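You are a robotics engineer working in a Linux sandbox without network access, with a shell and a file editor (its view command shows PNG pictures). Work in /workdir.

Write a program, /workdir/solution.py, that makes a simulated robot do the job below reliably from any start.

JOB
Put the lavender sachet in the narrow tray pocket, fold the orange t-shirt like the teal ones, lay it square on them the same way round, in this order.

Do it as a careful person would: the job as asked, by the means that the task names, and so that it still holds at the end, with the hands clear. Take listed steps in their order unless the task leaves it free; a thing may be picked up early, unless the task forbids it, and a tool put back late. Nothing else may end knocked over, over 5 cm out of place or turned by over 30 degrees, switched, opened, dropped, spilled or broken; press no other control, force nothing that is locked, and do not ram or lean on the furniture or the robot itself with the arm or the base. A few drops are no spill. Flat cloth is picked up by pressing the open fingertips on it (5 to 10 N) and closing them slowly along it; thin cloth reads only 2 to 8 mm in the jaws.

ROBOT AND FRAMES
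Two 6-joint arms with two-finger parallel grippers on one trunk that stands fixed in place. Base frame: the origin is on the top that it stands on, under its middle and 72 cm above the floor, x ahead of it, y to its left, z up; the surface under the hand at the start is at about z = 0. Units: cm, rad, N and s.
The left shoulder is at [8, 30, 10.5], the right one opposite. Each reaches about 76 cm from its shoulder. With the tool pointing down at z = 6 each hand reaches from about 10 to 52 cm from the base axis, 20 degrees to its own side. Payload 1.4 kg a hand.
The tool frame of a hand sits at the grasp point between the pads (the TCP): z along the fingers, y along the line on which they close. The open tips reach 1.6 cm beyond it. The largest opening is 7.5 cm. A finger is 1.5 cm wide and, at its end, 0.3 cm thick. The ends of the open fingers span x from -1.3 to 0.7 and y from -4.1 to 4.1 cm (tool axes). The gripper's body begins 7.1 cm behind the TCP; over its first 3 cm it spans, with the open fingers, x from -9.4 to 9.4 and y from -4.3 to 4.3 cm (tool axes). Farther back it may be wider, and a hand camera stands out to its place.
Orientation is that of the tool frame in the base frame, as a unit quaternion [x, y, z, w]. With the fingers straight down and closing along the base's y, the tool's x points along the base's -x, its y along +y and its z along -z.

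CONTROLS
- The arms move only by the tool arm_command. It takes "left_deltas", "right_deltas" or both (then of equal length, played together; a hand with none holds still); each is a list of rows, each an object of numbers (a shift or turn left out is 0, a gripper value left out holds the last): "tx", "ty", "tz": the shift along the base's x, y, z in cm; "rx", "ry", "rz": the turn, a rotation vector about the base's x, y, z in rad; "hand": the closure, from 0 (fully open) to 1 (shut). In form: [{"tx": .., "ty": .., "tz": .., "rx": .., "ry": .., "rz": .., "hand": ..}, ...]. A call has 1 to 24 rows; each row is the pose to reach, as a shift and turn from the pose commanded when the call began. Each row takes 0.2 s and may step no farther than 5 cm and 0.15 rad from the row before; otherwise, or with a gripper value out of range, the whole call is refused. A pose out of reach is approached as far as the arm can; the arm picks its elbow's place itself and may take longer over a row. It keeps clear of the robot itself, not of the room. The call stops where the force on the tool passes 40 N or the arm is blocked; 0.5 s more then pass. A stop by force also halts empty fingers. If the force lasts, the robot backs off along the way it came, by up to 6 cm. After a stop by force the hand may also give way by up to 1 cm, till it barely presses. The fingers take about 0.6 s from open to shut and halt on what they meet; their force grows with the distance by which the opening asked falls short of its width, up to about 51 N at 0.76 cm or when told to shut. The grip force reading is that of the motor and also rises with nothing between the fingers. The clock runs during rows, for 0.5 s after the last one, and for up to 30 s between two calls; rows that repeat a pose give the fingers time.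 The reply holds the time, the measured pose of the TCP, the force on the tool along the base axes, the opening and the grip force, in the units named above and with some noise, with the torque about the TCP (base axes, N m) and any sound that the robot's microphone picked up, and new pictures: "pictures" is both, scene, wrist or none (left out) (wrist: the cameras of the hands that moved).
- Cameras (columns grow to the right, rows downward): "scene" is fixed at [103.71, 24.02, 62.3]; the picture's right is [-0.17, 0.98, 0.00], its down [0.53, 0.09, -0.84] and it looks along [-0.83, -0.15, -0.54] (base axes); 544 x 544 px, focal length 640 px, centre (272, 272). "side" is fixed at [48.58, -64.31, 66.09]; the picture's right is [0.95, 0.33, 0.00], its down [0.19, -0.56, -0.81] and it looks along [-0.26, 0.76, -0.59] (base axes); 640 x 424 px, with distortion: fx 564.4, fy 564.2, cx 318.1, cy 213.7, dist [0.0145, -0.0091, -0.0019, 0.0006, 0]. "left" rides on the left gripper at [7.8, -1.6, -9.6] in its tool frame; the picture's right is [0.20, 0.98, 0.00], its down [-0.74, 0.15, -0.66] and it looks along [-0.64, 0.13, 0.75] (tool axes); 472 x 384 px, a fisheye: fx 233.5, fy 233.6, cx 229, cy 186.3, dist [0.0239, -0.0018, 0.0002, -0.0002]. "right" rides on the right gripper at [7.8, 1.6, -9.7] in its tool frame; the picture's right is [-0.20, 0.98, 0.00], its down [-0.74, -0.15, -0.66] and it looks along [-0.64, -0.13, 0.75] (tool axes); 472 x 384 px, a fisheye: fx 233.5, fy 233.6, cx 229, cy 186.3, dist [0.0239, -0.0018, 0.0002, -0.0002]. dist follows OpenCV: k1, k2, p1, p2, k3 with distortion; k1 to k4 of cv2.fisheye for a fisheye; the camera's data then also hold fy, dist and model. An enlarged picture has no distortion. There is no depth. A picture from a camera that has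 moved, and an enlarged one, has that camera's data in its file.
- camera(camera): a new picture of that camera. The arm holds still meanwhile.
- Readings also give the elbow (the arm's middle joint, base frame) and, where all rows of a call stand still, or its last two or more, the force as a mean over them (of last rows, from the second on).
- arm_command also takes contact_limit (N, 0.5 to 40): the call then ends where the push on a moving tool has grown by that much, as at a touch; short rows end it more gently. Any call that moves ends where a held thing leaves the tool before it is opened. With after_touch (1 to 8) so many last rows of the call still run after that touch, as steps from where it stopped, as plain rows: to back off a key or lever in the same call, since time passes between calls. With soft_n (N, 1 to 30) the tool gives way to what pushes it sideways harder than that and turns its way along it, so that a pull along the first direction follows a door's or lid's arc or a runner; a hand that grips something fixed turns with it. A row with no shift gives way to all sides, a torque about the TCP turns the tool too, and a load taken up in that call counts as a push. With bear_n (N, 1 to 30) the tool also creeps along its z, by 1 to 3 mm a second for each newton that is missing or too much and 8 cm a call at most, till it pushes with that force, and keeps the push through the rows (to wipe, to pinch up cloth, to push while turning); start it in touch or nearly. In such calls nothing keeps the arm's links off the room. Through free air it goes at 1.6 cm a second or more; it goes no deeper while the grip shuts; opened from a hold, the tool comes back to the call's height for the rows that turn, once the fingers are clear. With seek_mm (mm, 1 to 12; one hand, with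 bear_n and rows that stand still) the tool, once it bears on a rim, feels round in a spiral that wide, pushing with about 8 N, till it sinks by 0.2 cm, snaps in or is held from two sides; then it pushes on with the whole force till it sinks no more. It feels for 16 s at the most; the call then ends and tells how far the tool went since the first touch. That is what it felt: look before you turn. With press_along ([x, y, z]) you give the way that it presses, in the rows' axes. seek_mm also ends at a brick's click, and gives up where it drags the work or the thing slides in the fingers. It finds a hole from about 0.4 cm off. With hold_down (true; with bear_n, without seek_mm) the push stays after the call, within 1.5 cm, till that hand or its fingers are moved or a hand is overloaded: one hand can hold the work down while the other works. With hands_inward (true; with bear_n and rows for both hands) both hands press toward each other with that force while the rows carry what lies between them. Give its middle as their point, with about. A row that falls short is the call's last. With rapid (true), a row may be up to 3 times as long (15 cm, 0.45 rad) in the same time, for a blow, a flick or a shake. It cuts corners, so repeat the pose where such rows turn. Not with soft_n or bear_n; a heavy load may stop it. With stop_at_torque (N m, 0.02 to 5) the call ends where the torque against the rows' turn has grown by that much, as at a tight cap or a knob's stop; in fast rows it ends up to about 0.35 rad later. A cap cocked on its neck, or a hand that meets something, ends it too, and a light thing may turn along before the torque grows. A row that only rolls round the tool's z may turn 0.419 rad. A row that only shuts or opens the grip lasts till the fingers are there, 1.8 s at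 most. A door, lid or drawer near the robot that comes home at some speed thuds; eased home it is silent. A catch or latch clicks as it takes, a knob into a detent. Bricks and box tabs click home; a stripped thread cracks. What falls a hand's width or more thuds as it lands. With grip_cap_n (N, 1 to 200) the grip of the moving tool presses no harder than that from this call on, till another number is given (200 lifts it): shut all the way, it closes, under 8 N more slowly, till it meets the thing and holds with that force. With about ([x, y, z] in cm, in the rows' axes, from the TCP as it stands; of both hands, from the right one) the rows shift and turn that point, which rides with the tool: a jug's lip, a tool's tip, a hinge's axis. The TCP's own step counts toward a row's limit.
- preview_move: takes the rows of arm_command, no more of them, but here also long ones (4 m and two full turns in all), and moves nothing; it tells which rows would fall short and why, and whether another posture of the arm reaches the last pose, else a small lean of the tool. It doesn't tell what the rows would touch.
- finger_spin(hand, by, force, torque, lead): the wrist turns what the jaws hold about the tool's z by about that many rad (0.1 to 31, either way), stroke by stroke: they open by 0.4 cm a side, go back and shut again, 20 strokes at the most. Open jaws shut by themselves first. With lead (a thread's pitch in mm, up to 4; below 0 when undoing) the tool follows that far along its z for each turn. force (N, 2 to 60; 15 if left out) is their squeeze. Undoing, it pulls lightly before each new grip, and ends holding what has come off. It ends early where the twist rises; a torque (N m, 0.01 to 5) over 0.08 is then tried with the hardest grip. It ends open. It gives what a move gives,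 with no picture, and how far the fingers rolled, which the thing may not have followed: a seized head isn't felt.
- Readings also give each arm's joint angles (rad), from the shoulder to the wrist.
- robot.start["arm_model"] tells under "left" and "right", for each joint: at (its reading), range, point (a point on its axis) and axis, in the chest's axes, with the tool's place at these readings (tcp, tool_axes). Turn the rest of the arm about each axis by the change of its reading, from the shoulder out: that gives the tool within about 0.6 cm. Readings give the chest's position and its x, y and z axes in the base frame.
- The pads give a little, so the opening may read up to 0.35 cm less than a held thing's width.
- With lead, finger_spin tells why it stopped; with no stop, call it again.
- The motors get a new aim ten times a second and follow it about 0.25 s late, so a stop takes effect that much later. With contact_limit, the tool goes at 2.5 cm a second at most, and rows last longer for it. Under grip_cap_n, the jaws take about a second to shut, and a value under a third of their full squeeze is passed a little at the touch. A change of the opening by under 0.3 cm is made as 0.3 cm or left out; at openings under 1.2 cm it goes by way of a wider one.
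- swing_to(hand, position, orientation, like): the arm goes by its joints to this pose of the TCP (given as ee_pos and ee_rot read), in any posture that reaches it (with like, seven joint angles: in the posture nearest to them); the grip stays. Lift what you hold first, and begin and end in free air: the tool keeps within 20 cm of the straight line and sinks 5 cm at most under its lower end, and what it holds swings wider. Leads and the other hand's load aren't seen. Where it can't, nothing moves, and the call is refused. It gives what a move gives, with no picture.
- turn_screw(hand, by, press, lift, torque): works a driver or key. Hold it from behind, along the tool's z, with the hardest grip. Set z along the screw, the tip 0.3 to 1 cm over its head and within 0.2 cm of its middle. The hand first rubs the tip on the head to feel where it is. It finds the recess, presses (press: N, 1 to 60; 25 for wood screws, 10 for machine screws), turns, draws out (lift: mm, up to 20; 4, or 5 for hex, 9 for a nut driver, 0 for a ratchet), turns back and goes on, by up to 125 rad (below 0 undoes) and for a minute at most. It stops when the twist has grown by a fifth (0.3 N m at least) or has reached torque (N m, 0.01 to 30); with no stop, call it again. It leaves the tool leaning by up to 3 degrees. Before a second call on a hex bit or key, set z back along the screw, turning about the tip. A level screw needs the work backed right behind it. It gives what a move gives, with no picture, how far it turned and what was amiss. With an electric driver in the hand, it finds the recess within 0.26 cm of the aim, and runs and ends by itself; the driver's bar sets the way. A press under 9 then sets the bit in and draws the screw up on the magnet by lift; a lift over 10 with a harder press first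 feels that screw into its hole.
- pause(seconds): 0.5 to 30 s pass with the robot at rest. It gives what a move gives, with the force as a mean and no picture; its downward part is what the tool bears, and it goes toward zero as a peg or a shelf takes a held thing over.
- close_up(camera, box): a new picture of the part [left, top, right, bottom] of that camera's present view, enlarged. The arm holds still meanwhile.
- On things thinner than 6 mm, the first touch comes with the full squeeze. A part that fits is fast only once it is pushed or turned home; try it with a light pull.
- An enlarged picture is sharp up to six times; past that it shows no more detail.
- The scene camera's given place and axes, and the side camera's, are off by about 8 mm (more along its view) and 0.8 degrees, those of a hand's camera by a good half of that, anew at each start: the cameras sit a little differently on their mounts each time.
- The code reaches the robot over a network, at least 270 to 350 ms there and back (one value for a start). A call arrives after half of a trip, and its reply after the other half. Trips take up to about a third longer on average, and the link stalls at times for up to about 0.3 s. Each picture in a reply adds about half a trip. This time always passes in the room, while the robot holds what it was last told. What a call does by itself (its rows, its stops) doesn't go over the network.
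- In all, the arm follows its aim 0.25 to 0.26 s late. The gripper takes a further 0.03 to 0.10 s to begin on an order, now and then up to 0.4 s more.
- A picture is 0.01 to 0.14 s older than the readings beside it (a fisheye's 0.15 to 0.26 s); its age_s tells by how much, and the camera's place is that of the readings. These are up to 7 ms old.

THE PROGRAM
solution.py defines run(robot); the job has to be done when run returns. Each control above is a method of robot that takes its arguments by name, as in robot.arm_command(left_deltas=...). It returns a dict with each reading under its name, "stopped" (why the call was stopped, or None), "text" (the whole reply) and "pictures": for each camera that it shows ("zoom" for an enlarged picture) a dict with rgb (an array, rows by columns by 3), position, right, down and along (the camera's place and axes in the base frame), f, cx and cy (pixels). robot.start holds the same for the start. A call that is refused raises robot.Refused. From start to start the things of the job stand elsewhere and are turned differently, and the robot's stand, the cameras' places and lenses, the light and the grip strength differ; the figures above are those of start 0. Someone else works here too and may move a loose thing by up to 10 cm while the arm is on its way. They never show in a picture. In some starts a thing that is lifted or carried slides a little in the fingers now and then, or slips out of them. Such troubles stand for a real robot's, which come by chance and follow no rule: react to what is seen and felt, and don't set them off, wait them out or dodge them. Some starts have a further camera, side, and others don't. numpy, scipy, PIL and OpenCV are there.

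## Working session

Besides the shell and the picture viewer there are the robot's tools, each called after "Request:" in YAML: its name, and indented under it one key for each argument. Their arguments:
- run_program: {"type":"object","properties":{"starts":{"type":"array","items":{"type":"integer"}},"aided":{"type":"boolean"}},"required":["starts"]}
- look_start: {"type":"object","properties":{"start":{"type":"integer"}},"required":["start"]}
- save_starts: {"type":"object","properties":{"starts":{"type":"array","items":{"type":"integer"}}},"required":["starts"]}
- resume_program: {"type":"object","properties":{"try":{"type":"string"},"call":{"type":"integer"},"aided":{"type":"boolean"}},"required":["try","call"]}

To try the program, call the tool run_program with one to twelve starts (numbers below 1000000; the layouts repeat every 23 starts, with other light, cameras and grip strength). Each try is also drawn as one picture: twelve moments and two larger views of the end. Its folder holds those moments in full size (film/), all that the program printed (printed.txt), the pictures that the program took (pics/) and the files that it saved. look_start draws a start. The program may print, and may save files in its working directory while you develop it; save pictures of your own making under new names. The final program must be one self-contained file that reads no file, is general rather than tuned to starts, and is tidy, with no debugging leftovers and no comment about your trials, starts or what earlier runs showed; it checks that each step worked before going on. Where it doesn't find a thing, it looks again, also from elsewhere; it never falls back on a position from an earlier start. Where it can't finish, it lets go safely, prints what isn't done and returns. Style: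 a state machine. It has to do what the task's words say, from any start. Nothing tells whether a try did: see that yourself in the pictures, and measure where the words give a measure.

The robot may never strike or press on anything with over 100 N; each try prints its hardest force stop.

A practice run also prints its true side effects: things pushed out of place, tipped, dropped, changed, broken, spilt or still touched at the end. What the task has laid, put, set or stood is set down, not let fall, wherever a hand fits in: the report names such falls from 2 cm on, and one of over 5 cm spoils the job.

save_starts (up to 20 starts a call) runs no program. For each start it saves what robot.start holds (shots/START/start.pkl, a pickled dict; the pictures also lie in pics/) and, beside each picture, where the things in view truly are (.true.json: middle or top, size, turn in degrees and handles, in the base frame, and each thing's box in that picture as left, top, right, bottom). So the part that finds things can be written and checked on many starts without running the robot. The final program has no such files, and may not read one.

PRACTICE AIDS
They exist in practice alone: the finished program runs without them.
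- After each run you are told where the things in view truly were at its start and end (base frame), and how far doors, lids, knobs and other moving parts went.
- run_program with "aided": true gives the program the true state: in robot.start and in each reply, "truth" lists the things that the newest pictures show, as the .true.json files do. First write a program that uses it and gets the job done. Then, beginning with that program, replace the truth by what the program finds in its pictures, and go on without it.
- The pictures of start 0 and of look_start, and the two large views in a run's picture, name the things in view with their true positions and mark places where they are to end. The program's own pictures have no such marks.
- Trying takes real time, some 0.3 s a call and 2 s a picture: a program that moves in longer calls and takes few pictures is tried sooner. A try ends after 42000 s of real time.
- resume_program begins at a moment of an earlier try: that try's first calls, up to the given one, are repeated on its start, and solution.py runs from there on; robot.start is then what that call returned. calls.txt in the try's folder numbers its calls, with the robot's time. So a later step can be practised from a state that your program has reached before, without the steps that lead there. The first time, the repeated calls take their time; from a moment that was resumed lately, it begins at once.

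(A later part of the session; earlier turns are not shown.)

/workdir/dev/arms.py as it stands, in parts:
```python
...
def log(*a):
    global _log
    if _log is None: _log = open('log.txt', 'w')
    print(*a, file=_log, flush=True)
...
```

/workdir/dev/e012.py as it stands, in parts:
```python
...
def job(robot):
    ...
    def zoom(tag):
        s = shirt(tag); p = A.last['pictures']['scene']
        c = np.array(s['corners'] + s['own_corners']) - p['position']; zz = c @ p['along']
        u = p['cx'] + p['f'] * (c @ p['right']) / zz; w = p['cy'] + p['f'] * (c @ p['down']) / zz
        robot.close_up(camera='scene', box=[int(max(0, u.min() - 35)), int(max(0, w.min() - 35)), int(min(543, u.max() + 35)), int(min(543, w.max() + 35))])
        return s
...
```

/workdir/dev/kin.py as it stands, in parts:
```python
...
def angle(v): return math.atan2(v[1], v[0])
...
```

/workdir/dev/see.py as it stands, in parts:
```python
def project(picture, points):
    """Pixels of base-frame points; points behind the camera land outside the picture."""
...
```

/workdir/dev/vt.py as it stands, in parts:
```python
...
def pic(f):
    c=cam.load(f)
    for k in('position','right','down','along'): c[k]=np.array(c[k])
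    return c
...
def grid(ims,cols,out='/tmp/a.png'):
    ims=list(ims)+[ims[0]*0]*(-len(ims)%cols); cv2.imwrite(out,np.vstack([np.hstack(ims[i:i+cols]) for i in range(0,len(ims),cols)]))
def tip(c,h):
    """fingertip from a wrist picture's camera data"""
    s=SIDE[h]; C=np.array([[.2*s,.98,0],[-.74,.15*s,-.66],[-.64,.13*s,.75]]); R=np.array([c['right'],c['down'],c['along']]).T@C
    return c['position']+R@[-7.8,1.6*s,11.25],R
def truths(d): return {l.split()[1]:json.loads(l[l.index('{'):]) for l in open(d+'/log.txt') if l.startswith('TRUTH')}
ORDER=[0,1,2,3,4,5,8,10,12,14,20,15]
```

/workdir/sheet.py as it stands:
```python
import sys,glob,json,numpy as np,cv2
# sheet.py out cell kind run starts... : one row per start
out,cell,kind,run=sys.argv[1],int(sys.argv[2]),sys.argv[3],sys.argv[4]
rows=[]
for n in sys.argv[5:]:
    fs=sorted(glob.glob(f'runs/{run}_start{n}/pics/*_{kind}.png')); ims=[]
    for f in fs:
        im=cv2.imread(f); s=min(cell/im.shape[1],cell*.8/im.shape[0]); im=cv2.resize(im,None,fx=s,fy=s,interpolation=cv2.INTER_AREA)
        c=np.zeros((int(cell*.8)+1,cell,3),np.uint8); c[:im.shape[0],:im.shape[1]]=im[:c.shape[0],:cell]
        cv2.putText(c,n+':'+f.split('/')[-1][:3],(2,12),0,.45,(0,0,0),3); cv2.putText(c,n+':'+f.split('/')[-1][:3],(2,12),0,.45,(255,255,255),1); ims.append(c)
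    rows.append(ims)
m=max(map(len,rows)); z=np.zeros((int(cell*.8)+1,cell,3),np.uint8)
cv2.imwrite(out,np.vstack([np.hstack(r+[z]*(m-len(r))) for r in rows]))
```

View /tmp/a.png

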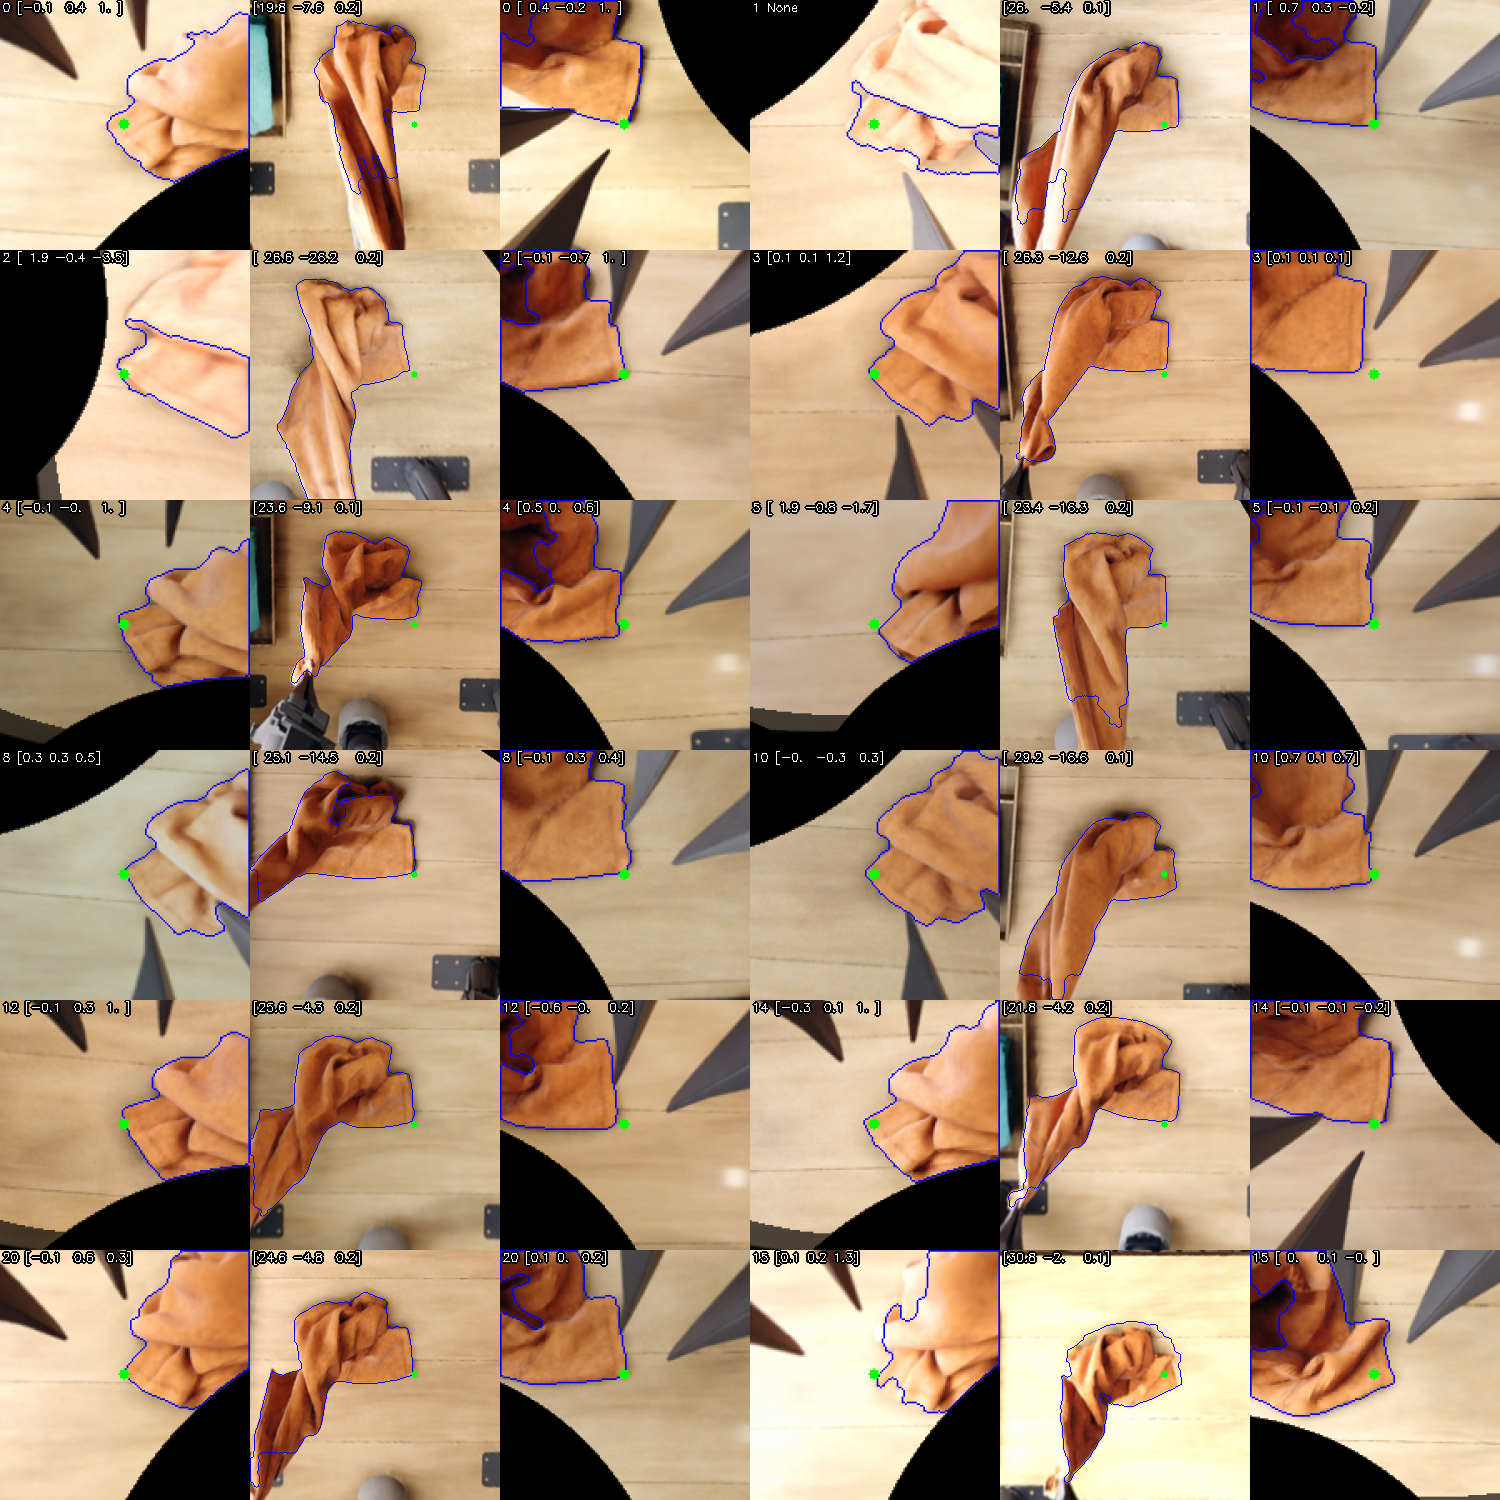

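```bash
cd /workdir && grep -v TRUTH runs/013_start5/log.txt | cut -c1-250 | tail -32; echo; for n in 0 1 3 5 8 10 14 20; do echo == $n; grep -v TRUTH runs/010_start$n/log.txt | cut -c1-200 | (head -1; tail -9); done
```

```text
[118.0 real 5] n4 gap25.7 r cmd[ 19.8 -21.9   7. ] at[ 20.2 -22.2   7.1] Fz2.3 w3.1 
[136.3 real 474] n13 gap26.3 r cmd[ 19.8 -21.9  -0.9] at[ 20.1 -21.4   0.3] Fz12.5 w0.58 
[138.5 real 65] n6 gap10.6 r cmd[ 20.1 -14.6   1.2] at[ 20.1 -14.5   1.3] Fz0.2 w0.26 
[141.9 real 54] n13 gap5.9 r cmd[ 27.  -33.3  19. ] at[ 27.2 -33.4  18.9] Fz-4.1 w2.78 
sleeve left tip 15.1 edge 18.4
pinch left [45.4  7.7] closing -92 got 88 z [ 0.  0. -1.]
[144.7 real 6] n5 gap34.0 l cmd[45.4  7.7  7. ] at[45.1  7.3  7.1] Fz-1.4 w3.49 
[153.6 real 168] n13 gap33.7 l cmd[45.4  7.7 -0.9] at[45.3  7.1  0.4] Fz4.2 w0.35 
[156.7 real 80] n11 gap17.8 l cmd[44.8 -6.6  1.7] at[44.7 -6.3  2.2] Fz-0.1 w0.35 
[160.3 real 46] n14 gap14.7 l cmd[27.  14.7 19. ] at[27.4 14.6 19. ] Fz3.7 w2.82 
sleeve right tip 15.8 edge 19.1
pinch right [ 44.  -27.8] closing 88 got 88 z [ 0.  0. -1.]
[163.0 real 6] n5 gap32.7 r cmd[ 44.  -27.8   7. ] at[ 43.7 -28.2   7.1] Fz-2.7 w3.62 
[167.2 real 75] n13 gap33.8 r cmd[ 44.  -27.8  -0.9] at[ 44.3 -27.7   0.3] Fz5.9 w0.29 
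[170.3 real 87] n11 gap15.0 r cmd[ 44.6 -11.9   1.7] at[ 44.6 -12.    2. ] Fz-0.7 w0.29 
[174.0 real 62] n14 gap9.6 r cmd[ 27.  -33.3  19. ] at[ 27.5 -33.1  19.1] Fz0.4 w2.75 
pinch left [54.9 -3.1] closing -159 got 21 z [ 0.21 -0.56 -0.8 ]
pinch right [ 54.3 -18.3] closing 155 got 155 z [ 0.22  0.48 -0.85]
[178.0 real 10] n9 gap7.7 l cmd[54.9 -3.1  7. ] at[54.8 -3.2  7.5] Fz0.5 w4.93 r cmd[ 54.3 -18.3   7. ] at[ 54.3 -18.6   7.2] Fz-2.7 w4.74 
[192.2 real 281] n13 gap7.4 l cmd[54.9 -3.1 -0.9] at[55.4 -4.   0.8] Fz3.6 w0.29 r cmd[ 54.3 -18.3  -0.9] at[ 54.8 -17.8   0.9] Fz4.4 w0.38 
[197.6 real 105] n20 gap5.6 l cmd[16.4 -1.6  3. ] at[16.6 -2.1  3.8] Fz3.4 w0.29 r cmd[ 15.8 -16.8   3. ] at[ 16.1 -16.5   3.4] Fz3.1 w0.38 
[202.4 real 58] n20 gap8.2 l cmd[27.  14.7 19. ] at[26.9 14.7 18.9] Fz-0.1 w2.82 r cmd[ 27.  -33.3  19. ] at[ 26.9 -33.   18.8] Fz-0.7 w2.85 
packet lateral [  4.5  -9.  -10.5  10.7] along [-8.3 -5.4 15.5 15.9]
pinch left [32.2 -1.8] closing -159 got 21 z [ 0.19 -0.5  -0.85]
pinch right [ 31.6 -16.6] closing 155 got 155 z [ 0.22  0.48 -0.85]
[206.6 real 10] n9 gap6.1 l cmd[32.2 -1.8  8. ] at[32.3 -1.6  8.4] Fz1.7 w5.44 r cmd[ 31.6 -16.6   8. ] at[ 31.8 -16.9   8.2] Fz0.9 w5.44 
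[221.0 real 323] n12 gap6.1 l cmd[32.2 -1.8 -0.9] at[32.9 -3.1  0.9] Fz5.1 w0.86 r cmd[ 31.6 -16.6  -0.9] at[ 32.8 -15.1   1.3] Fz11.3 w0.67 
[227.2 real 139] n24 gap4.5 l cmd[21.7 33.9 26.3] at[21.6 33.4 26.5] Fz3.1 w0.8 r cmd[21.1 19.1 26.3] at[20.9 18.9 26.5] Fz-5.7 w0.67 
[228.7 real 38] n3 gap4.5 l cmd[21.7 33.9 26.3] at[21.6 33.5 26.5] Fz3.5 w0.8 r cmd[21.1 19.1 26.3] at[20.9 18.9 26.5] Fz-6.1 w0.67 
[233.5 real 105] n16 gap3.6 l cmd[41.4 33.2  7.2] at[40.8 33.2  7.3] Fz-2.1 w0.8 r cmd[40.8 18.4  7.2] at[40.4 18.9  8.2] Fz3.5 w0.67 
[237.8 real 60] n16 gap5.3 l cmd[24.  40.1 22. ] at[24.1 39.9 21.5] Fz-4.5 w3.49 r cmd[30.  -3.9 20. ] at[30.1 -3.3 19.8] Fz3.3 w3.49 
PILE [{"name": "folded teal t-shirt", "centre": [33.4, 26.1, 3.7], "size": [18.9, 22.9, 2.1], "yaw": 88.0, "tilt": 0, "foot_top_z": [2.7, 4.8]}, {"name": "folded teal t-shirt", "centre": [33.2, 26.7, 1.6], "size": [18.9, 22.9, 2.1], "yaw": 87.0, "til

== 0
variant hem fold hemfirst anchored 0
== 1
variant collar fold sleevesfirst anchored 0
== 3
variant collar open twohand anchored 1
== 5
variant hem fold sleevesfirst anchored 0
== 8
variant collar open hemfirst anchored 1
== 10
variant collar side sleevesfirst anchored 1
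== 14
variant collar open sleevesfirst anchored 1
== 20
variant collar side twohand anchored 1
```

```bash
cd /workdir && for n in 3 8 14 10 20; do echo == $n; grep -v TRUTH runs/010_start$n/log.txt | cut -c1-220 | tail -n 8; done; python3 sheet.py /tmp/a.png 240 zoom 010 3 8 14 10 20
```

```text
== 3
[76.7 real 30] l cmd[44.5  0.9  3.2] at[43.45, 9.37, 5.65] Fz-0.7 w0.24 r cmd[16.   0.7  3.2] at[15.98, 7.89, 3.68] Fz1.0 w0.0 ['left hand out of reach, approached as far as the arm can: row 1 (row 1: the arm would meet 
[78.5 real 54] l cmd[27.  15.8 22. ] at[43.7, 8.01, 7.92] Fz-2.6 w2.82 r cmd[ 27.  -26.2  22. ] at[16.1, 6.17, 6.1] Fz-4.2 w2.82 ['right hand out of reach, approached as far as the arm can: row 5 (row 5: the arm would me
pinch right [ 47.  -20.3] closing 90 yaw 0 lean 0 shift [0. 2.]
pinch left [ 15.6 -20.3] closing 90 yaw 0 lean 0.6 shift [0. 2.]
[80.7 real 6] r cmd[ 47.  -20.3   9. ] at[20.9, 0.99, 6.81] Fz-1.7 w3.13 l cmd[ 15.6 -20.3   9. ] at[40.63, 2.95, 9.39] Fz4.5 w3.13 ['left hand out of reach, approached as far as the arm can: row 2 (row 2: the arm would 
[82.5 real 5] r cmd[ 47.  -18.3   0.7] at[19.37, -1.17, 6.77] Fz-3.6 w4.01 l cmd[ 15.6 -18.3   0.7] at[40.52, 1.85, 9.99] Fz6.5 w4.01 ['left hand out of reach, approached as far as the arm can: row 1 (row 1: the arm woul
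[83.4 real 3] r cmd[ 47.  -11.5   3.2] at[18.94, -1.37, 6.84] Fz0.2 w0.0 l cmd[ 15.6 -11.4   3.2] at[40.88, 1.86, 10.03] Fz0.7 w0.0 ['left hand out of reach, approached as far as the arm can: row 1 (row 1: the arm would 
TROUBLE stopped in row 1 (left hand): the arm was blocked (hand on the other arm); the commanded pose is now the measured one
== 8
[124.5 real 356] l cmd[27.  15.6 22. ] at[26.93, 15.14, 21.39] Fz-5.5 w2.82 r cmd[ 27.  -26.4  22. ] at[26.63, -26.37, 21.73] Fz-3.2 w2.75 
pinch left [17.1 -8.5] closing 4 yaw -86 lean 0 shift [0. 0.]
[128.5 real 7] l cmd[17.1 -8.5  9. ] at[17.23, -8.44, 9.01] Fz-3.6 w5.54 
[132.7 real 89] l cmd[17.1 -8.5  0.6] at[17.41, -8.7, 2.99] Fz10.7 w0.7 
[137.9 real 111] l cmd[33.2 29.9 21.6] at[33.64, 29.4, 21.52] Fz3.7 w0.7 
[141.5 real 77] l cmd[25.4 29.6  8.3] at[25.83, 29.65, 8.95] Fz2.1 w0.7 
[145.5 real 72] l cmd[27.   4.6 25. ] at[27.17, 4.67, 24.91] Fz-0.4 w3.52 
PILE [{"name": "folded teal t-shirt", "centre": [30.3, 29.8, 3.7], "size": [18.9, 22.9, 2.1], "yaw": 92.0, "tilt": 0, "foot_top_z": [2.7, 4.8]}, {"name": "folded teal t-shirt", "centre": [29.8, 30.1, 1.6], "size": [18.9,
== 14
[149.1 real 250] l cmd[27.  21.2 22. ] at[27.12, 20.83, 21.61] Fz-4.9 w2.81 r cmd[ 27.  -20.8  22. ] at[26.83, -20.57, 21.66] Fz-5.5 w2.83 
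pinch left [15.7  3.1] closing -14 yaw -104 lean 0 shift [0. 0.]
[153.5 real 7] l cmd[15.7  3.1  9. ] at[15.72, 3.62, 8.88] Fz-2.3 w5.53 
[158.5 real 84] l cmd[15.7  3.1  0.6] at[15.92, 2.85, 2.09] Fz7.4 w0.61 
[163.8 real 91] l cmd[32.6 35.5 23.6] at[32.35, 35.31, 23.64] Fz-2.8 w0.51 
[167.7 real 85] l cmd[22.8 35.3  8.3] at[23.26, 35.45, 8.68] Fz2.7 w0.51 
[171.7 real 78] l cmd[27.  10.2 25. ] at[26.88, 10.35, 24.71] Fz-4.1 w3.5 
PILE [{"name": "folded teal t-shirt", "centre": [28.7, 35.4, 3.7], "size": [18.9, 22.9, 2.1], "yaw": 91.0, "tilt": 0, "foot_top_z": [2.7, 4.8]}, {"name": "folded teal t-shirt", "centre": [28.4, 35.7, 1.6], "size": [18.9,
== 10
pinch right [ 51.3 -23.4] closing 82 yaw -8 lean 0.1 shift [0. 0.]
[120.9 real 7] l cmd[53.7 -7.1  9. ] at[53.72, -6.92, 9.56] Fz2.4 w4.52 r cmd[ 51.3 -23.4   9. ] at[51.47, -23.75, 9.12] Fz-3.2 w4.52 
[130.1 real 133] l cmd[53.7 -7.1  0.7] at[54.05, -7.35, 2.0] Fz2.8 w0.3 r cmd[ 51.3 -23.4   0.7] at[51.4, -23.64, 2.05] Fz4.7 w0.33 
[134.7 real 77] l cmd[20.4 -2.4  4.3] at[20.7, -2.84, 4.44] Fz2.7 w0.3 r cmd[ 18.  -18.6   4.3] at[18.29, -18.45, 4.55] Fz1.5 w0.33 
[147.7 real 221] l cmd[27.  10.7 22. ] at[26.99, 10.53, 21.47] Fz-4.4 w2.81 r cmd[ 27.  -31.3  22. ] at[26.86, -31.0, 21.82] Fz-5.0 w2.84 
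[150.8 real 5] l cmd[25.1  0.5 11.1] at[25.22, 0.53, 11.5] Fz1.6 w5.51 
[153.7 real 14] l cmd[24.5 -2.8  1.3] at[25.26, -2.53, 3.57] Fz0.3 w5.48 ['stops so far: 1, the hardest at 40 N', 'stopped in row 10 (left hand): the force on the tool passed its limit at 40 N (the readings are from afte
TROUBLE stopped in row 10 (left hand): the force on the tool passed its limit at 40 N (the readings are from after the stop); the commanded pose is now the measured one
== 20
[60.5 real 6] l cmd[58. 17. 50.] at[29.41, 24.03, 11.49] Fz2.1 w0.0 r cmd[ 58. -11.  50.] at[29.36, 13.33, 11.95] Fz-1.6 w0.0 ['left hand out of reach, approached as far as the arm can: row 1 (row 1: the arm would meet t
[66.3 real 12] l cmd[15.5 17.   3. ] at[15.43, 16.44, 3.1] Fz1.5 w0.0 r cmd[ 15.5 -11.    3. ] at[15.65, -10.25, 2.22] Fz1.1 w0.0 ['stops so far: 1']
[69.8 real 11] l cmd[27. 24. 22.] at[27.02, 23.63, 21.61] Fz-5.5 w2.81 r cmd[ 27. -18.  22.] at[26.63, -17.62, 21.5] Fz-3.5 w2.81 ['stops so far: 1']
pinch left [55.2 24.4] closing -78 yaw 12 lean 0.2 shift [ 0.4 -2. ]
pinch right [32.2 21.3] closing -78 yaw 12 lean 0.7 shift [ 0.4 -2. ]
[73.8 real 9] l cmd[55.2 24.4  9. ] at[50.2, 24.02, 11.4] Fz-2.9 w3.89 r cmd[32.2 21.3  9. ] at[31.42, 16.13, 10.58] Fz-2.6 w3.89 ['left hand out of reach, approached as far as the arm can: row 8 (row 8: the arm would me
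[75.3 real 9] l cmd[55.6 22.5  0.7] at[50.29, 24.01, 11.13] Fz-4.9 w3.89 r cmd[32.6 19.4  0.7] at[31.52, 17.2, 8.62] Fz-2.2 w3.89 ['left hand out of reach, approached as far as the arm can: row 1 (row 1: the arm would me
TROUBLE right cannot reach [27.61173904 43.50395172  7.72336753]
```

View /tmp/a.png

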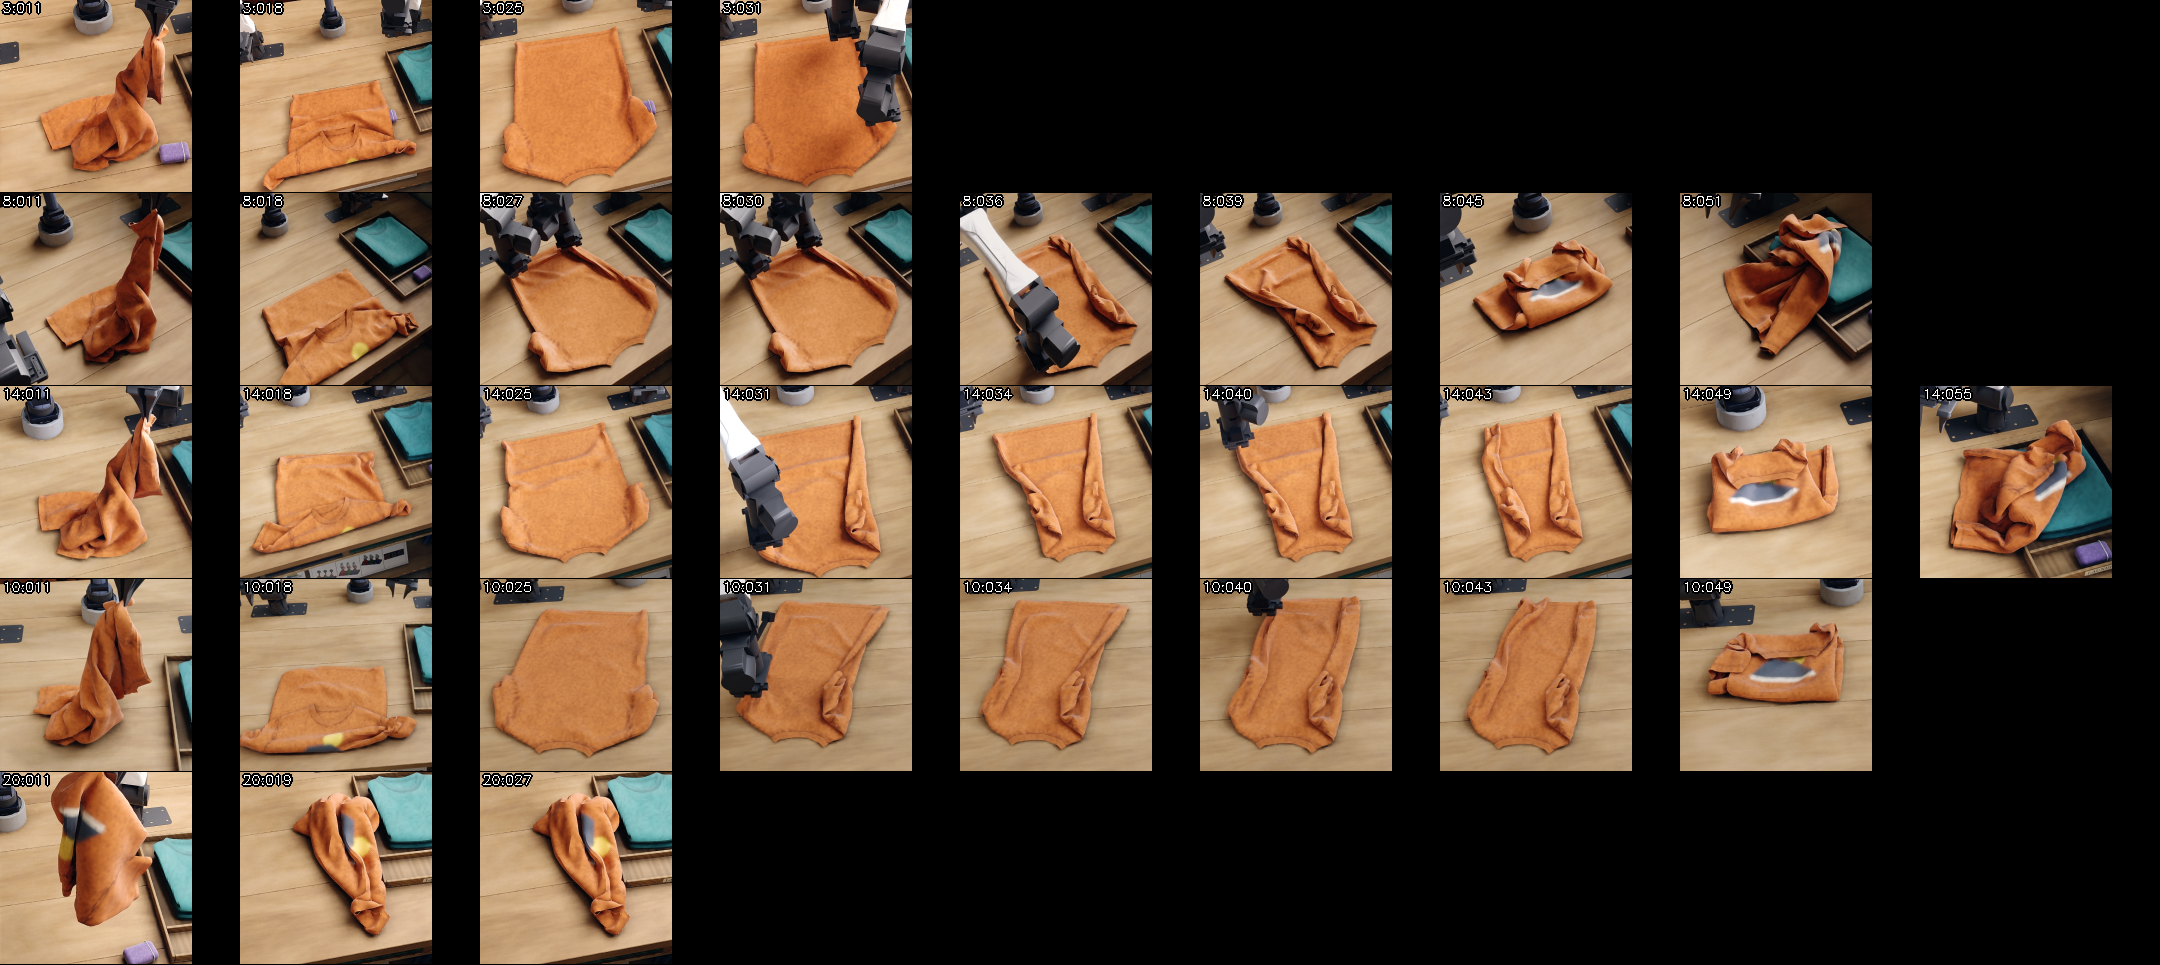

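```bash
cd /workdir && cat > /tmp/t6.py <<'E'
exec(open('/workdir/dev/vt.py').read())
ims=[]
for n in (0,4,5,12,3,14,8,20):
    d=f'/workdir/runs/013_start{n}'; T=truths(d); fs=sorted(glob.glob(d+'/pics/*scene.png'))
    k=int(sorted(glob.glob(d+'/pics/*zoom.png'))[0].split('/')[-1][:3])
    f=[f for f in fs if int(f.split('/')[-1][:3])>k][0]; c=pic(f); im=c['rgb'][:,:,::-1].copy(); o=np.array(T['hang']['own_corners'])
    q=project(c,o); m=project(c,T['hang']['centre']).astype(int)
    for p in q: cv2.circle(im,(int(p[0]),int(p[1])),2,(0,255,0),-1)
    im=cv2.copyMakeBorder(im,200,200,200,200,0)[m[1]+200-150:m[1]+200+150,m[0]+200-170:m[0]+200+170]
    im=cv2.resize(im,None,fx=1.45,fy=1.45,interpolation=cv2.INTER_CUBIC); cv2.putText(im,str(n),(3,15),0,.6,(255,255,255),2); ims.append(im)
    print(n,T['start']['own_corners'],'\n  one',T['one']['own_corners'],'\n  hang',o.tolist(),'\n  spread',T['spread']['own_corners'])
grid(ims,4)
E
python3 /tmp/t6.py
```

```text
0 [[36.7, -18.8, 0.1], [29.4, -18.7, 0.1], [25.1, -7.9, 0.1], [33.3, -26.6, 0.1]] 
  one [[33.9, -8.7, 0.2], [30.0, 11.6, 2.0], [34.6, 9.9, 28.2], [19.8, -7.6, 0.2]] 
  hang [[26.5, -13.6, 7.0], [25.7, 0.0, 16.1], [25.4, 14.6, 39.4], [23.7, -25.2, 37.7]] 
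  spread [[27.2, -13.3, 0.2], [35.4, 0.2, 1.3], [55.6, 16.4, 0.1], [55.0, -25.4, 1.8]]
4 [[38.9, -21.7, 0.1], [32.0, -19.4, 0.1], [31.2, -7.8, 0.1], [33.3, -28.1, 0.1]] 
  one [[36.3, -9.0, 0.2], [28.9, 5.6, 0.8], [32.8, 9.1, 28.1], [23.6, -9.1, 0.1]] 
  hang [[24.0, -19.4, 10.9], [24.9, -4.9, 17.6], [23.4, 14.7, 38.4], [23.9, -25.5, 36.3]] 
  spread [[32.2, -19.5, 0.2], [34.9, -3.7, 1.9], [54.0, 15.7, 0.2], [54.1, -25.3, 0.5]]
5 [[44.5, -24.0, 0.1], [37.2, -24.4, 0.1], [32.1, -13.9, 0.1], [41.7, -32.0, 0.1]] 
  one [[38.8, -15.1, 0.3], [29.3, 0.0, 0.2], [32.4, 5.0, 27.3], [23.4, -16.3, 0.2]] 
  hang [[25.9, -19.9, 7.1], [24.6, -12.6, 20.4], [23.7, 10.8, 37.4], [22.6, -29.7, 37.4]] 
  spread [[29.0, -21.0, 0.2], [36.4, -6.7, 2.3], [54.0, 11.3, 0.2], [54.8, -31.2, 0.5]]
12 [[46.1, -12.9, 0.1], [39.0, -11.1, 0.1], [37.3, 0.4, 0.1], [40.9, -19.7, 0.1]] 
  one [[40.9, -1.3, 0.2], [32.9, 10.4, 0.2], [32.5, 17.5, 27.7], [25.6, -4.3, 0.2]] 
  hang [[24.2, -9.1, 6.0], [20.2, 16.4, 11.1], [23.1, 23.2, 37.7], [24.0, -17.6, 37.9]] 
  spread [[27.3, -9.6, 0.2], [30.6, 16.3, 0.9], [54.1, 23.9, 0.6], [56.0, -17.7, 1.5]]
3 [[45.4, -20.7, 0.1], [38.1, -21.2, 0.1], [33.0, -10.7, 0.1], [42.6, -28.8, 0.1]] 
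  one [[42.1, -12.9, 0.2], [34.5, 7.1, 0.2], [33.6, 9.4, 27.7], [26.3, -12.6, 0.2]] 
  hang [[25.1, -16.5, 7.0], [23.4, 13.3, 10.3], [23.8, 15.0, 37.5], [23.7, -26.0, 35.4]] 
  spread [[28.0, -16.3, 0.9], [32.5, 12.9, 0.2], [56.1, 16.8, 2.0], [52.3, -25.9, 1.0]]
14 [[42.2, -18.3, 0.1], [35.1, -17.0, 0.1], [32.7, -5.5, 0.1], [37.5, -25.4, 0.1]] 
  one [[37.9, -5.0, 0.5], [33.2, 7.9, 0.3], [33.0, 15.3, 27.7], [21.8, -4.2, 0.2]] 
  hang [[22.1, -10.4, 4.6], [24.2, 17.6, 11.0], [24.1, 20.7, 37.4], [23.5, -19.5, 38.1]] 
  spread [[24.9, -10.6, 0.2], [31.4, 17.8, 0.2], [54.2, 21.1, 0.8], [53.1, -20.2, 1.9]]
8 [[43.0, -21.9, 0.1], [35.7, -21.7, 0.1], [31.5, -10.8, 0.1], [39.4, -29.7, 0.1]] 
  one [[40.5, -13.5, 0.2], [34.0, 1.8, 0.2], [33.0, 9.2, 27.3], [25.1, -14.5, 0.2]] 
  hang [[25.0, -18.4, 6.8], [21.1, 10.7, 9.2], [23.9, 14.6, 37.6], [23.0, -26.1, 37.4]] 
  spread [[27.3, -17.5, 0.2], [29.7, 11.4, 0.3], [54.9, 14.7, 0.8], [54.2, -27.1, 1.2]]
20 [[42.9, -9.2, 0.1], [35.8, -10.9, 0.1], [29.0, -1.5, 0.1], [41.5, -17.6, 0.1]] 
  one [[39.9, -0.8, 0.2], [34.2, 9.9, 0.2], [32.2, 18.5, 26.8], [24.6, -4.8, 0.2]] 
  hang [[22.7, -10.7, 7.5], [24.7, 19.4, 9.3], [23.2, 23.6, 36.5], [23.6, -16.6, 38.9]] 
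  spread [[27.0, -8.8, 0.5], [30.0, 19.5, 0.2], [53.6, 24.1, 0.6], [55.3, -17.9, 1.5]]
```

View /tmp/a.png

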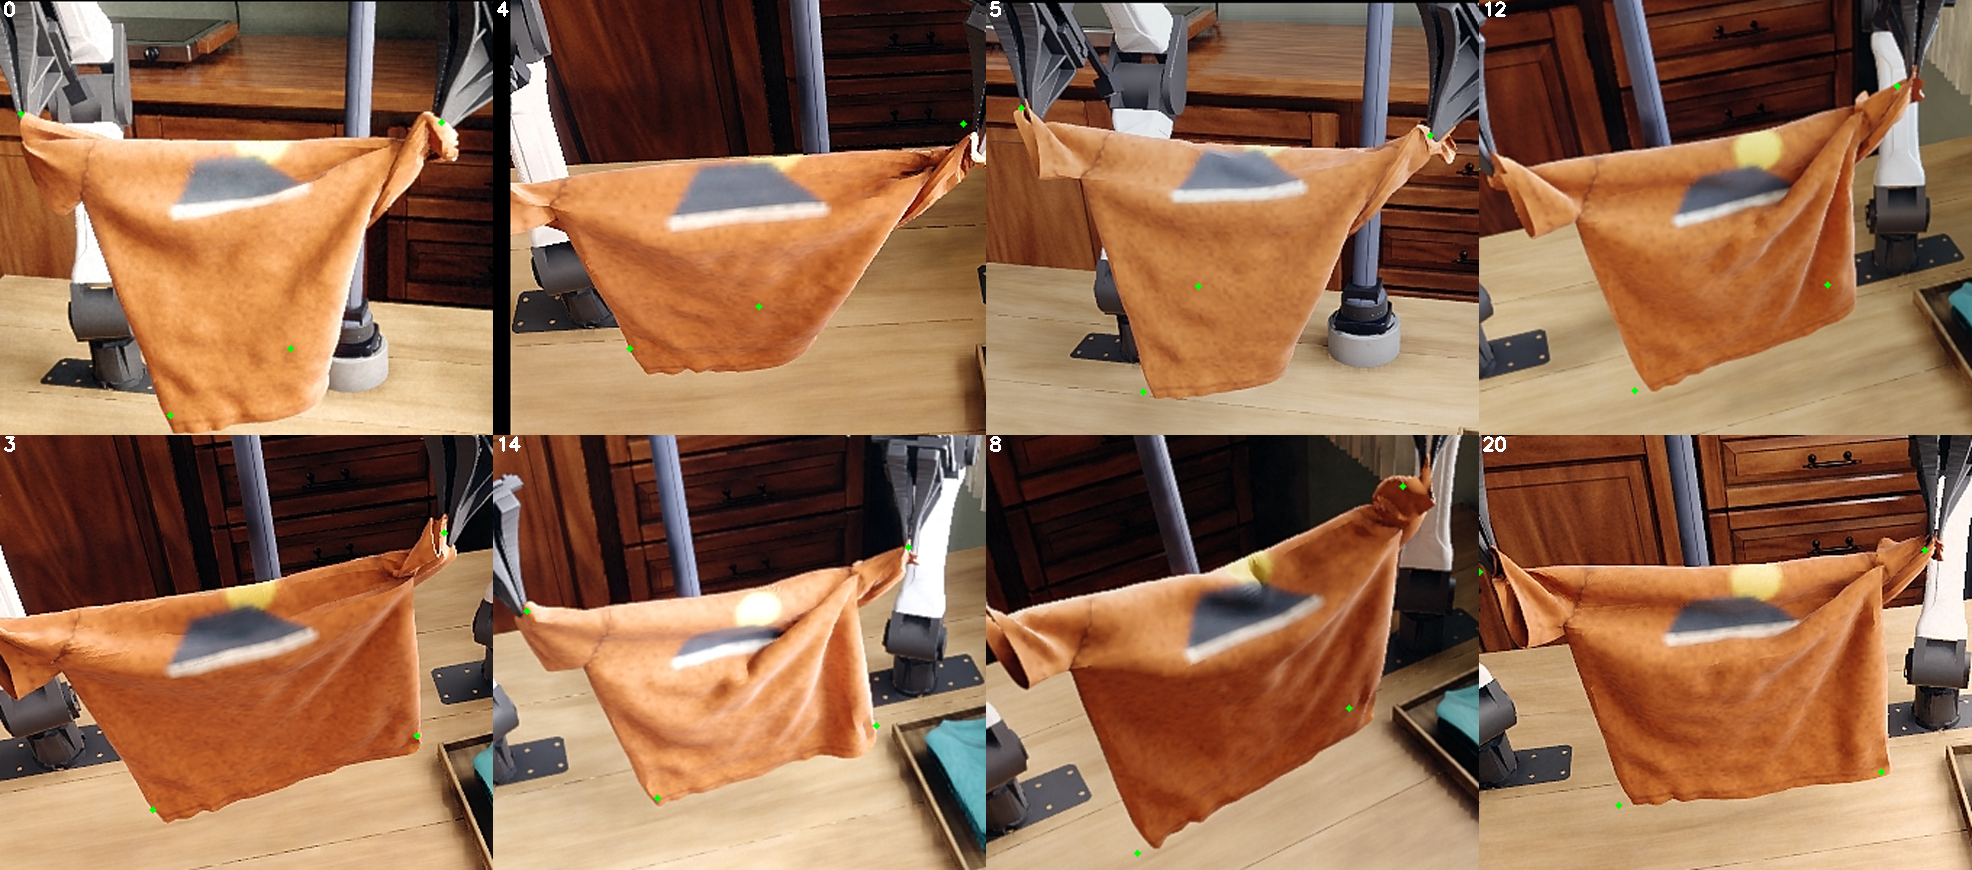

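```bash
cd /workdir && cat > /tmp/t7.py <<'E'
exec(open('/workdir/dev/vt.py').read())
for n in ORDER:
    d=f'/workdir/runs/013_start{n}'; T=truths(d); fs=sorted(glob.glob(d+'/pics/*.png'))
    k=int([f for f in fs if 'zoom' in f][0].split('/')[-1][:3])
    lf=[f for f in fs if 'left' in f and int(f.split('/')[-1][:3])<k][-1]; rt=[f for f in fs if 'right' in f and int(f.split('/')[-1][:3])>k][0]
    out=[]
    for f,h in ((lf,'left'),(rt,'right')):
        p,R=tip(pic(f),h); out.append(round(math.degrees(angle(R[:,1]))-90+180)%360-180)
    s=T['start']; hd=round(math.degrees(angle(np.array(s['own_corners'][2])-s['centre'])))
    w=[l.split()[-1] for l in open(d+'/log.txt') if l.startswith('[') and 'n13' in l and '-0.9]' in l][:2]
    o=np.array(T['hang']['own_corners'])
    print(n,'heap dir',hd,'yaw L,R',out,'rel',out[0]-hd,'widths',w,'hem z R,L',o[0,2],o[1,2],'hem width',round(o[1,1]-o[0,1],1),'one: left hem',np.round(np.array(T['one']['own_corners'][1])-T['one']['own_corners'][2],0))
for n in (0,1,3,4,5,6,8,10,11,12,14,20):
    d=f'/workdir/runs/010_start{n}'; T=truths(d)
    print('010',n,[l.strip() for l in open(d+'/log.txt') if l.startswith('pinch')][:2], [ (k,np.array(T[k]['own_corners'])[:2].tolist()) for k in T if k in('hang','spread')])
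E
python3 /tmp/t7.py
```

```text
0 heap dir 110 yaw L,R [20, 131] rel -90 widths ['w0.25', 'w0.3'] hem z R,L 7.0 16.1 hem width 13.6 one: left hem [ -5.   2. -26.]
1 heap dir 123 yaw L,R [-146, -35] rel -269 widths ['w0.25', 'w0.37'] hem z R,L 10.1 13.9 hem width 29.5 one: left hem [  2.  -3. -25.]
2 heap dir 124 yaw L,R [-112, -29] rel -236 widths ['w0.31', 'w0.31'] hem z R,L 9.0 6.7 hem width 29.6 one: left hem [  4. -10. -26.]
3 heap dir 114 yaw L,R [-160, -39] rel -274 widths ['w0.24', 'w0.24'] hem z R,L 7.0 10.3 hem width 29.8 one: left hem [  1.  -2. -28.]
4 heap dir 92 yaw L,R [1, -35] rel -91 widths ['w0.26', 'w0.26'] hem z R,L 10.9 17.6 hem width 14.5 one: left hem [ -4.  -4. -27.]
5 heap dir 114 yaw L,R [10, -35] rel -104 widths ['w0.29', 'w0.22'] hem z R,L 7.1 20.4 hem width 7.3 one: left hem [ -3.  -5. -27.]
8 heap dir 109 yaw L,R [-160, -36] rel -269 widths ['w0.29', 'w0.29'] hem z R,L 6.8 9.2 hem width 29.1 one: left hem [  1.  -7. -27.]
10 heap dir 118 yaw L,R [-155, -25] rel -273 widths ['w0.33', 'w0.26'] hem z R,L 10.1 13.5 hem width 29.4 one: left hem [  1.  -7. -25.]
12 heap dir 96 yaw L,R [6, -29] rel -90 widths ['w0.26', 'w0.26'] hem z R,L 6.0 11.1 hem width 25.5 one: left hem [  0.  -7. -28.]
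14 heap dir 99 yaw L,R [9, 136] rel -90 widths ['w0.25', 'w0.36'] hem z R,L 4.6 11.0 hem width 28.0 one: left hem [  0.  -7. -27.]
20 heap dir 124 yaw L,R [34, -30] rel -90 widths ['w0.24', 'w0.19'] hem z R,L 7.5 9.3 hem width 30.1 one: left hem [  2.  -9. -27.]
15 heap dir 128 yaw L,R [38, -13] rel -90 widths ['w0.3', 'w0.23'] hem z R,L 13.6 12.1 hem width 29.5 one: left hem [ -2.  -7. -26.]
010 0 ['pinch left [25.6 -9.4] closing -70 yaw 20 lean 0 shift [0. 0.]', 'pinch right [23.8 -6.1] closing 46 yaw 136 lean 0 shift [0. 0.]'] [('hang', [[23.5, -17.2, 9.9], [23.4, -1.5, 16.7]]), ('spread', [[30.4, -16.4, 0.2], [33.0, 12.3, 0.4]])]
010 1 ['pinch left [29.1 -6.9] closing 33 yaw -57 lean 0 shift [0. 0.]', 'pinch right [42.1 13.6] closing 255 yaw 356 lean 0.7 shift [0. 0.]'] [('hang', [[31.5, 21.8, 0.2], [30.5, 17.8, 3.5]]), ('spread', [[32.6, 21.4, 0.2], [36.7, 20.9, 1.1]])]
010 3 ['pinch left [ 33.7 -12.2] closing -66 yaw 18 lean 0.3 shift [0. 0.]', 'pinch right [ 26.8 -13.5] closing 64 yaw -26 lean 0 shift [0. 0.]'] [('hang', [[25.8, -18.5, 7.0], [19.3, 6.5, 10.3]]), ('spread', [[29.0, -17.9, 1.3], [29.2, 11.7, 0.3]])]
010 4 ['pinch left [31.2 -9.4] closing 2 yaw -88 lean 0.1 shift [0. 0.]', 'pinch right [32.3 -7.7] closing 162 yaw 72 lean 0 shift [0. 0.]'] [('hang', [[25.6, -16.1, 12.1], [23.1, 6.6, 18.1]]), ('spread', [[38.0, -14.6, 0.2], [39.8, 10.8, 0.2]])]
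010 5 ['pinch left [ 32.8 -15.4] closing -66 yaw 7 lean 0.5 shift [0. 0.]', 'pinch right [ 25.7 -15.3] closing 62 yaw -28 lean 0 shift [0. 0.]'] [('hang', [[26.4, -21.3, 7.0], [19.1, 5.2, 10.2]]), ('spread', [[28.1, -20.0, 0.7], [30.0, 9.4, 0.2]])]
010 6 ['pinch left [28.2 -5.7] closing 16 yaw -74 lean 0 shift [0. 0.]', 'pinch right [42.7 11.3] closing -43 yaw 47 lean 0.4 shift [0. 0.]'] [('hang', [[35.4, 14.0, 17.7], [39.5, 11.5, 24.0]]), ('spread', [[49.2, 18.3, 4.6], [55.4, 13.2, 0.7]])]
010 8 ['pinch left [ 32.  -12.3] closing -71 yaw -161 lean 0 shift [0. 0.]', 'pinch right [ 26.4 -13.4] closing 55 yaw -35 lean 0 shift [0. 0.]'] [('hang', [[26.2, -19.3, 8.5], [24.1, 10.0, 9.7]]), ('spread', [[31.0, -19.7, 0.2], [31.7, 9.9, 0.6]])]
010 10 ['pinch left [ 28.5 -14.2] closing 28 yaw -62 lean 0.2 shift [0. 0.]', 'pinch right [ 28.4 -12.1] closing 145 yaw 55 lean 0 shift [0. 0.]'] [('hang', [[26.0, -23.6, 13.2], [24.2, -2.7, 18.1]]), ('spread', [[38.3, -21.6, 0.2], [36.9, 4.8, 0.2]])]
010 11 ['pinch left [34.8 -5.5] closing -61 yaw 29 lean 0 shift [0. 0.]', 'pinch right [31.9 -9.6] closing 75 yaw -15 lean 0 shift [0. 0.]'] [('hang', [[26.1, -21.5, 12.3], [26.1, -5.3, 17.6]]), ('spread', [[34.2, -20.0, 0.2], [32.2, 8.8, 0.6]])]
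010 12 ['pinch left [37.5 -1.2] closing 6 yaw -84 lean 0 shift [0. 0.]', 'pinch right [25.3  3.8] closing 125 yaw 35 lean 0 shift [0. 0.]'] [('hang', [[27.3, -7.4, 10.4], [25.6, 21.5, 15.9]]), ('spread', [[32.3, -7.1, 0.7], [37.7, 21.8, 0.2]])]
010 14 ['pinch left [33.  -7.1] closing -81 yaw 9 lean 0 shift [0. 0.]', 'pinch right [23.1 -3.3] closing 46 yaw 136 lean 0 shift [0. 0.]'] [('hang', [[23.7, -11.0, 5.7], [22.1, 17.3, 11.1]]), ('spread', [[26.3, -11.7, 0.2], [32.9, 18.8, 1.0]])]
010 20 ['pinch left [29.9 -2.8] closing 34 yaw -56 lean 0 shift [0. 0.]', 'pinch right [43.2 20.3] closing -35 yaw 55 lean 0.7 shift [0. 0.]'] [('hang', [[31.6, 24.2, 1.4], [29.7, 22.0, 7.9]]), ('spread', [[31.7, 24.1, 1.0], [30.6, 21.6, 1.1]])]
```

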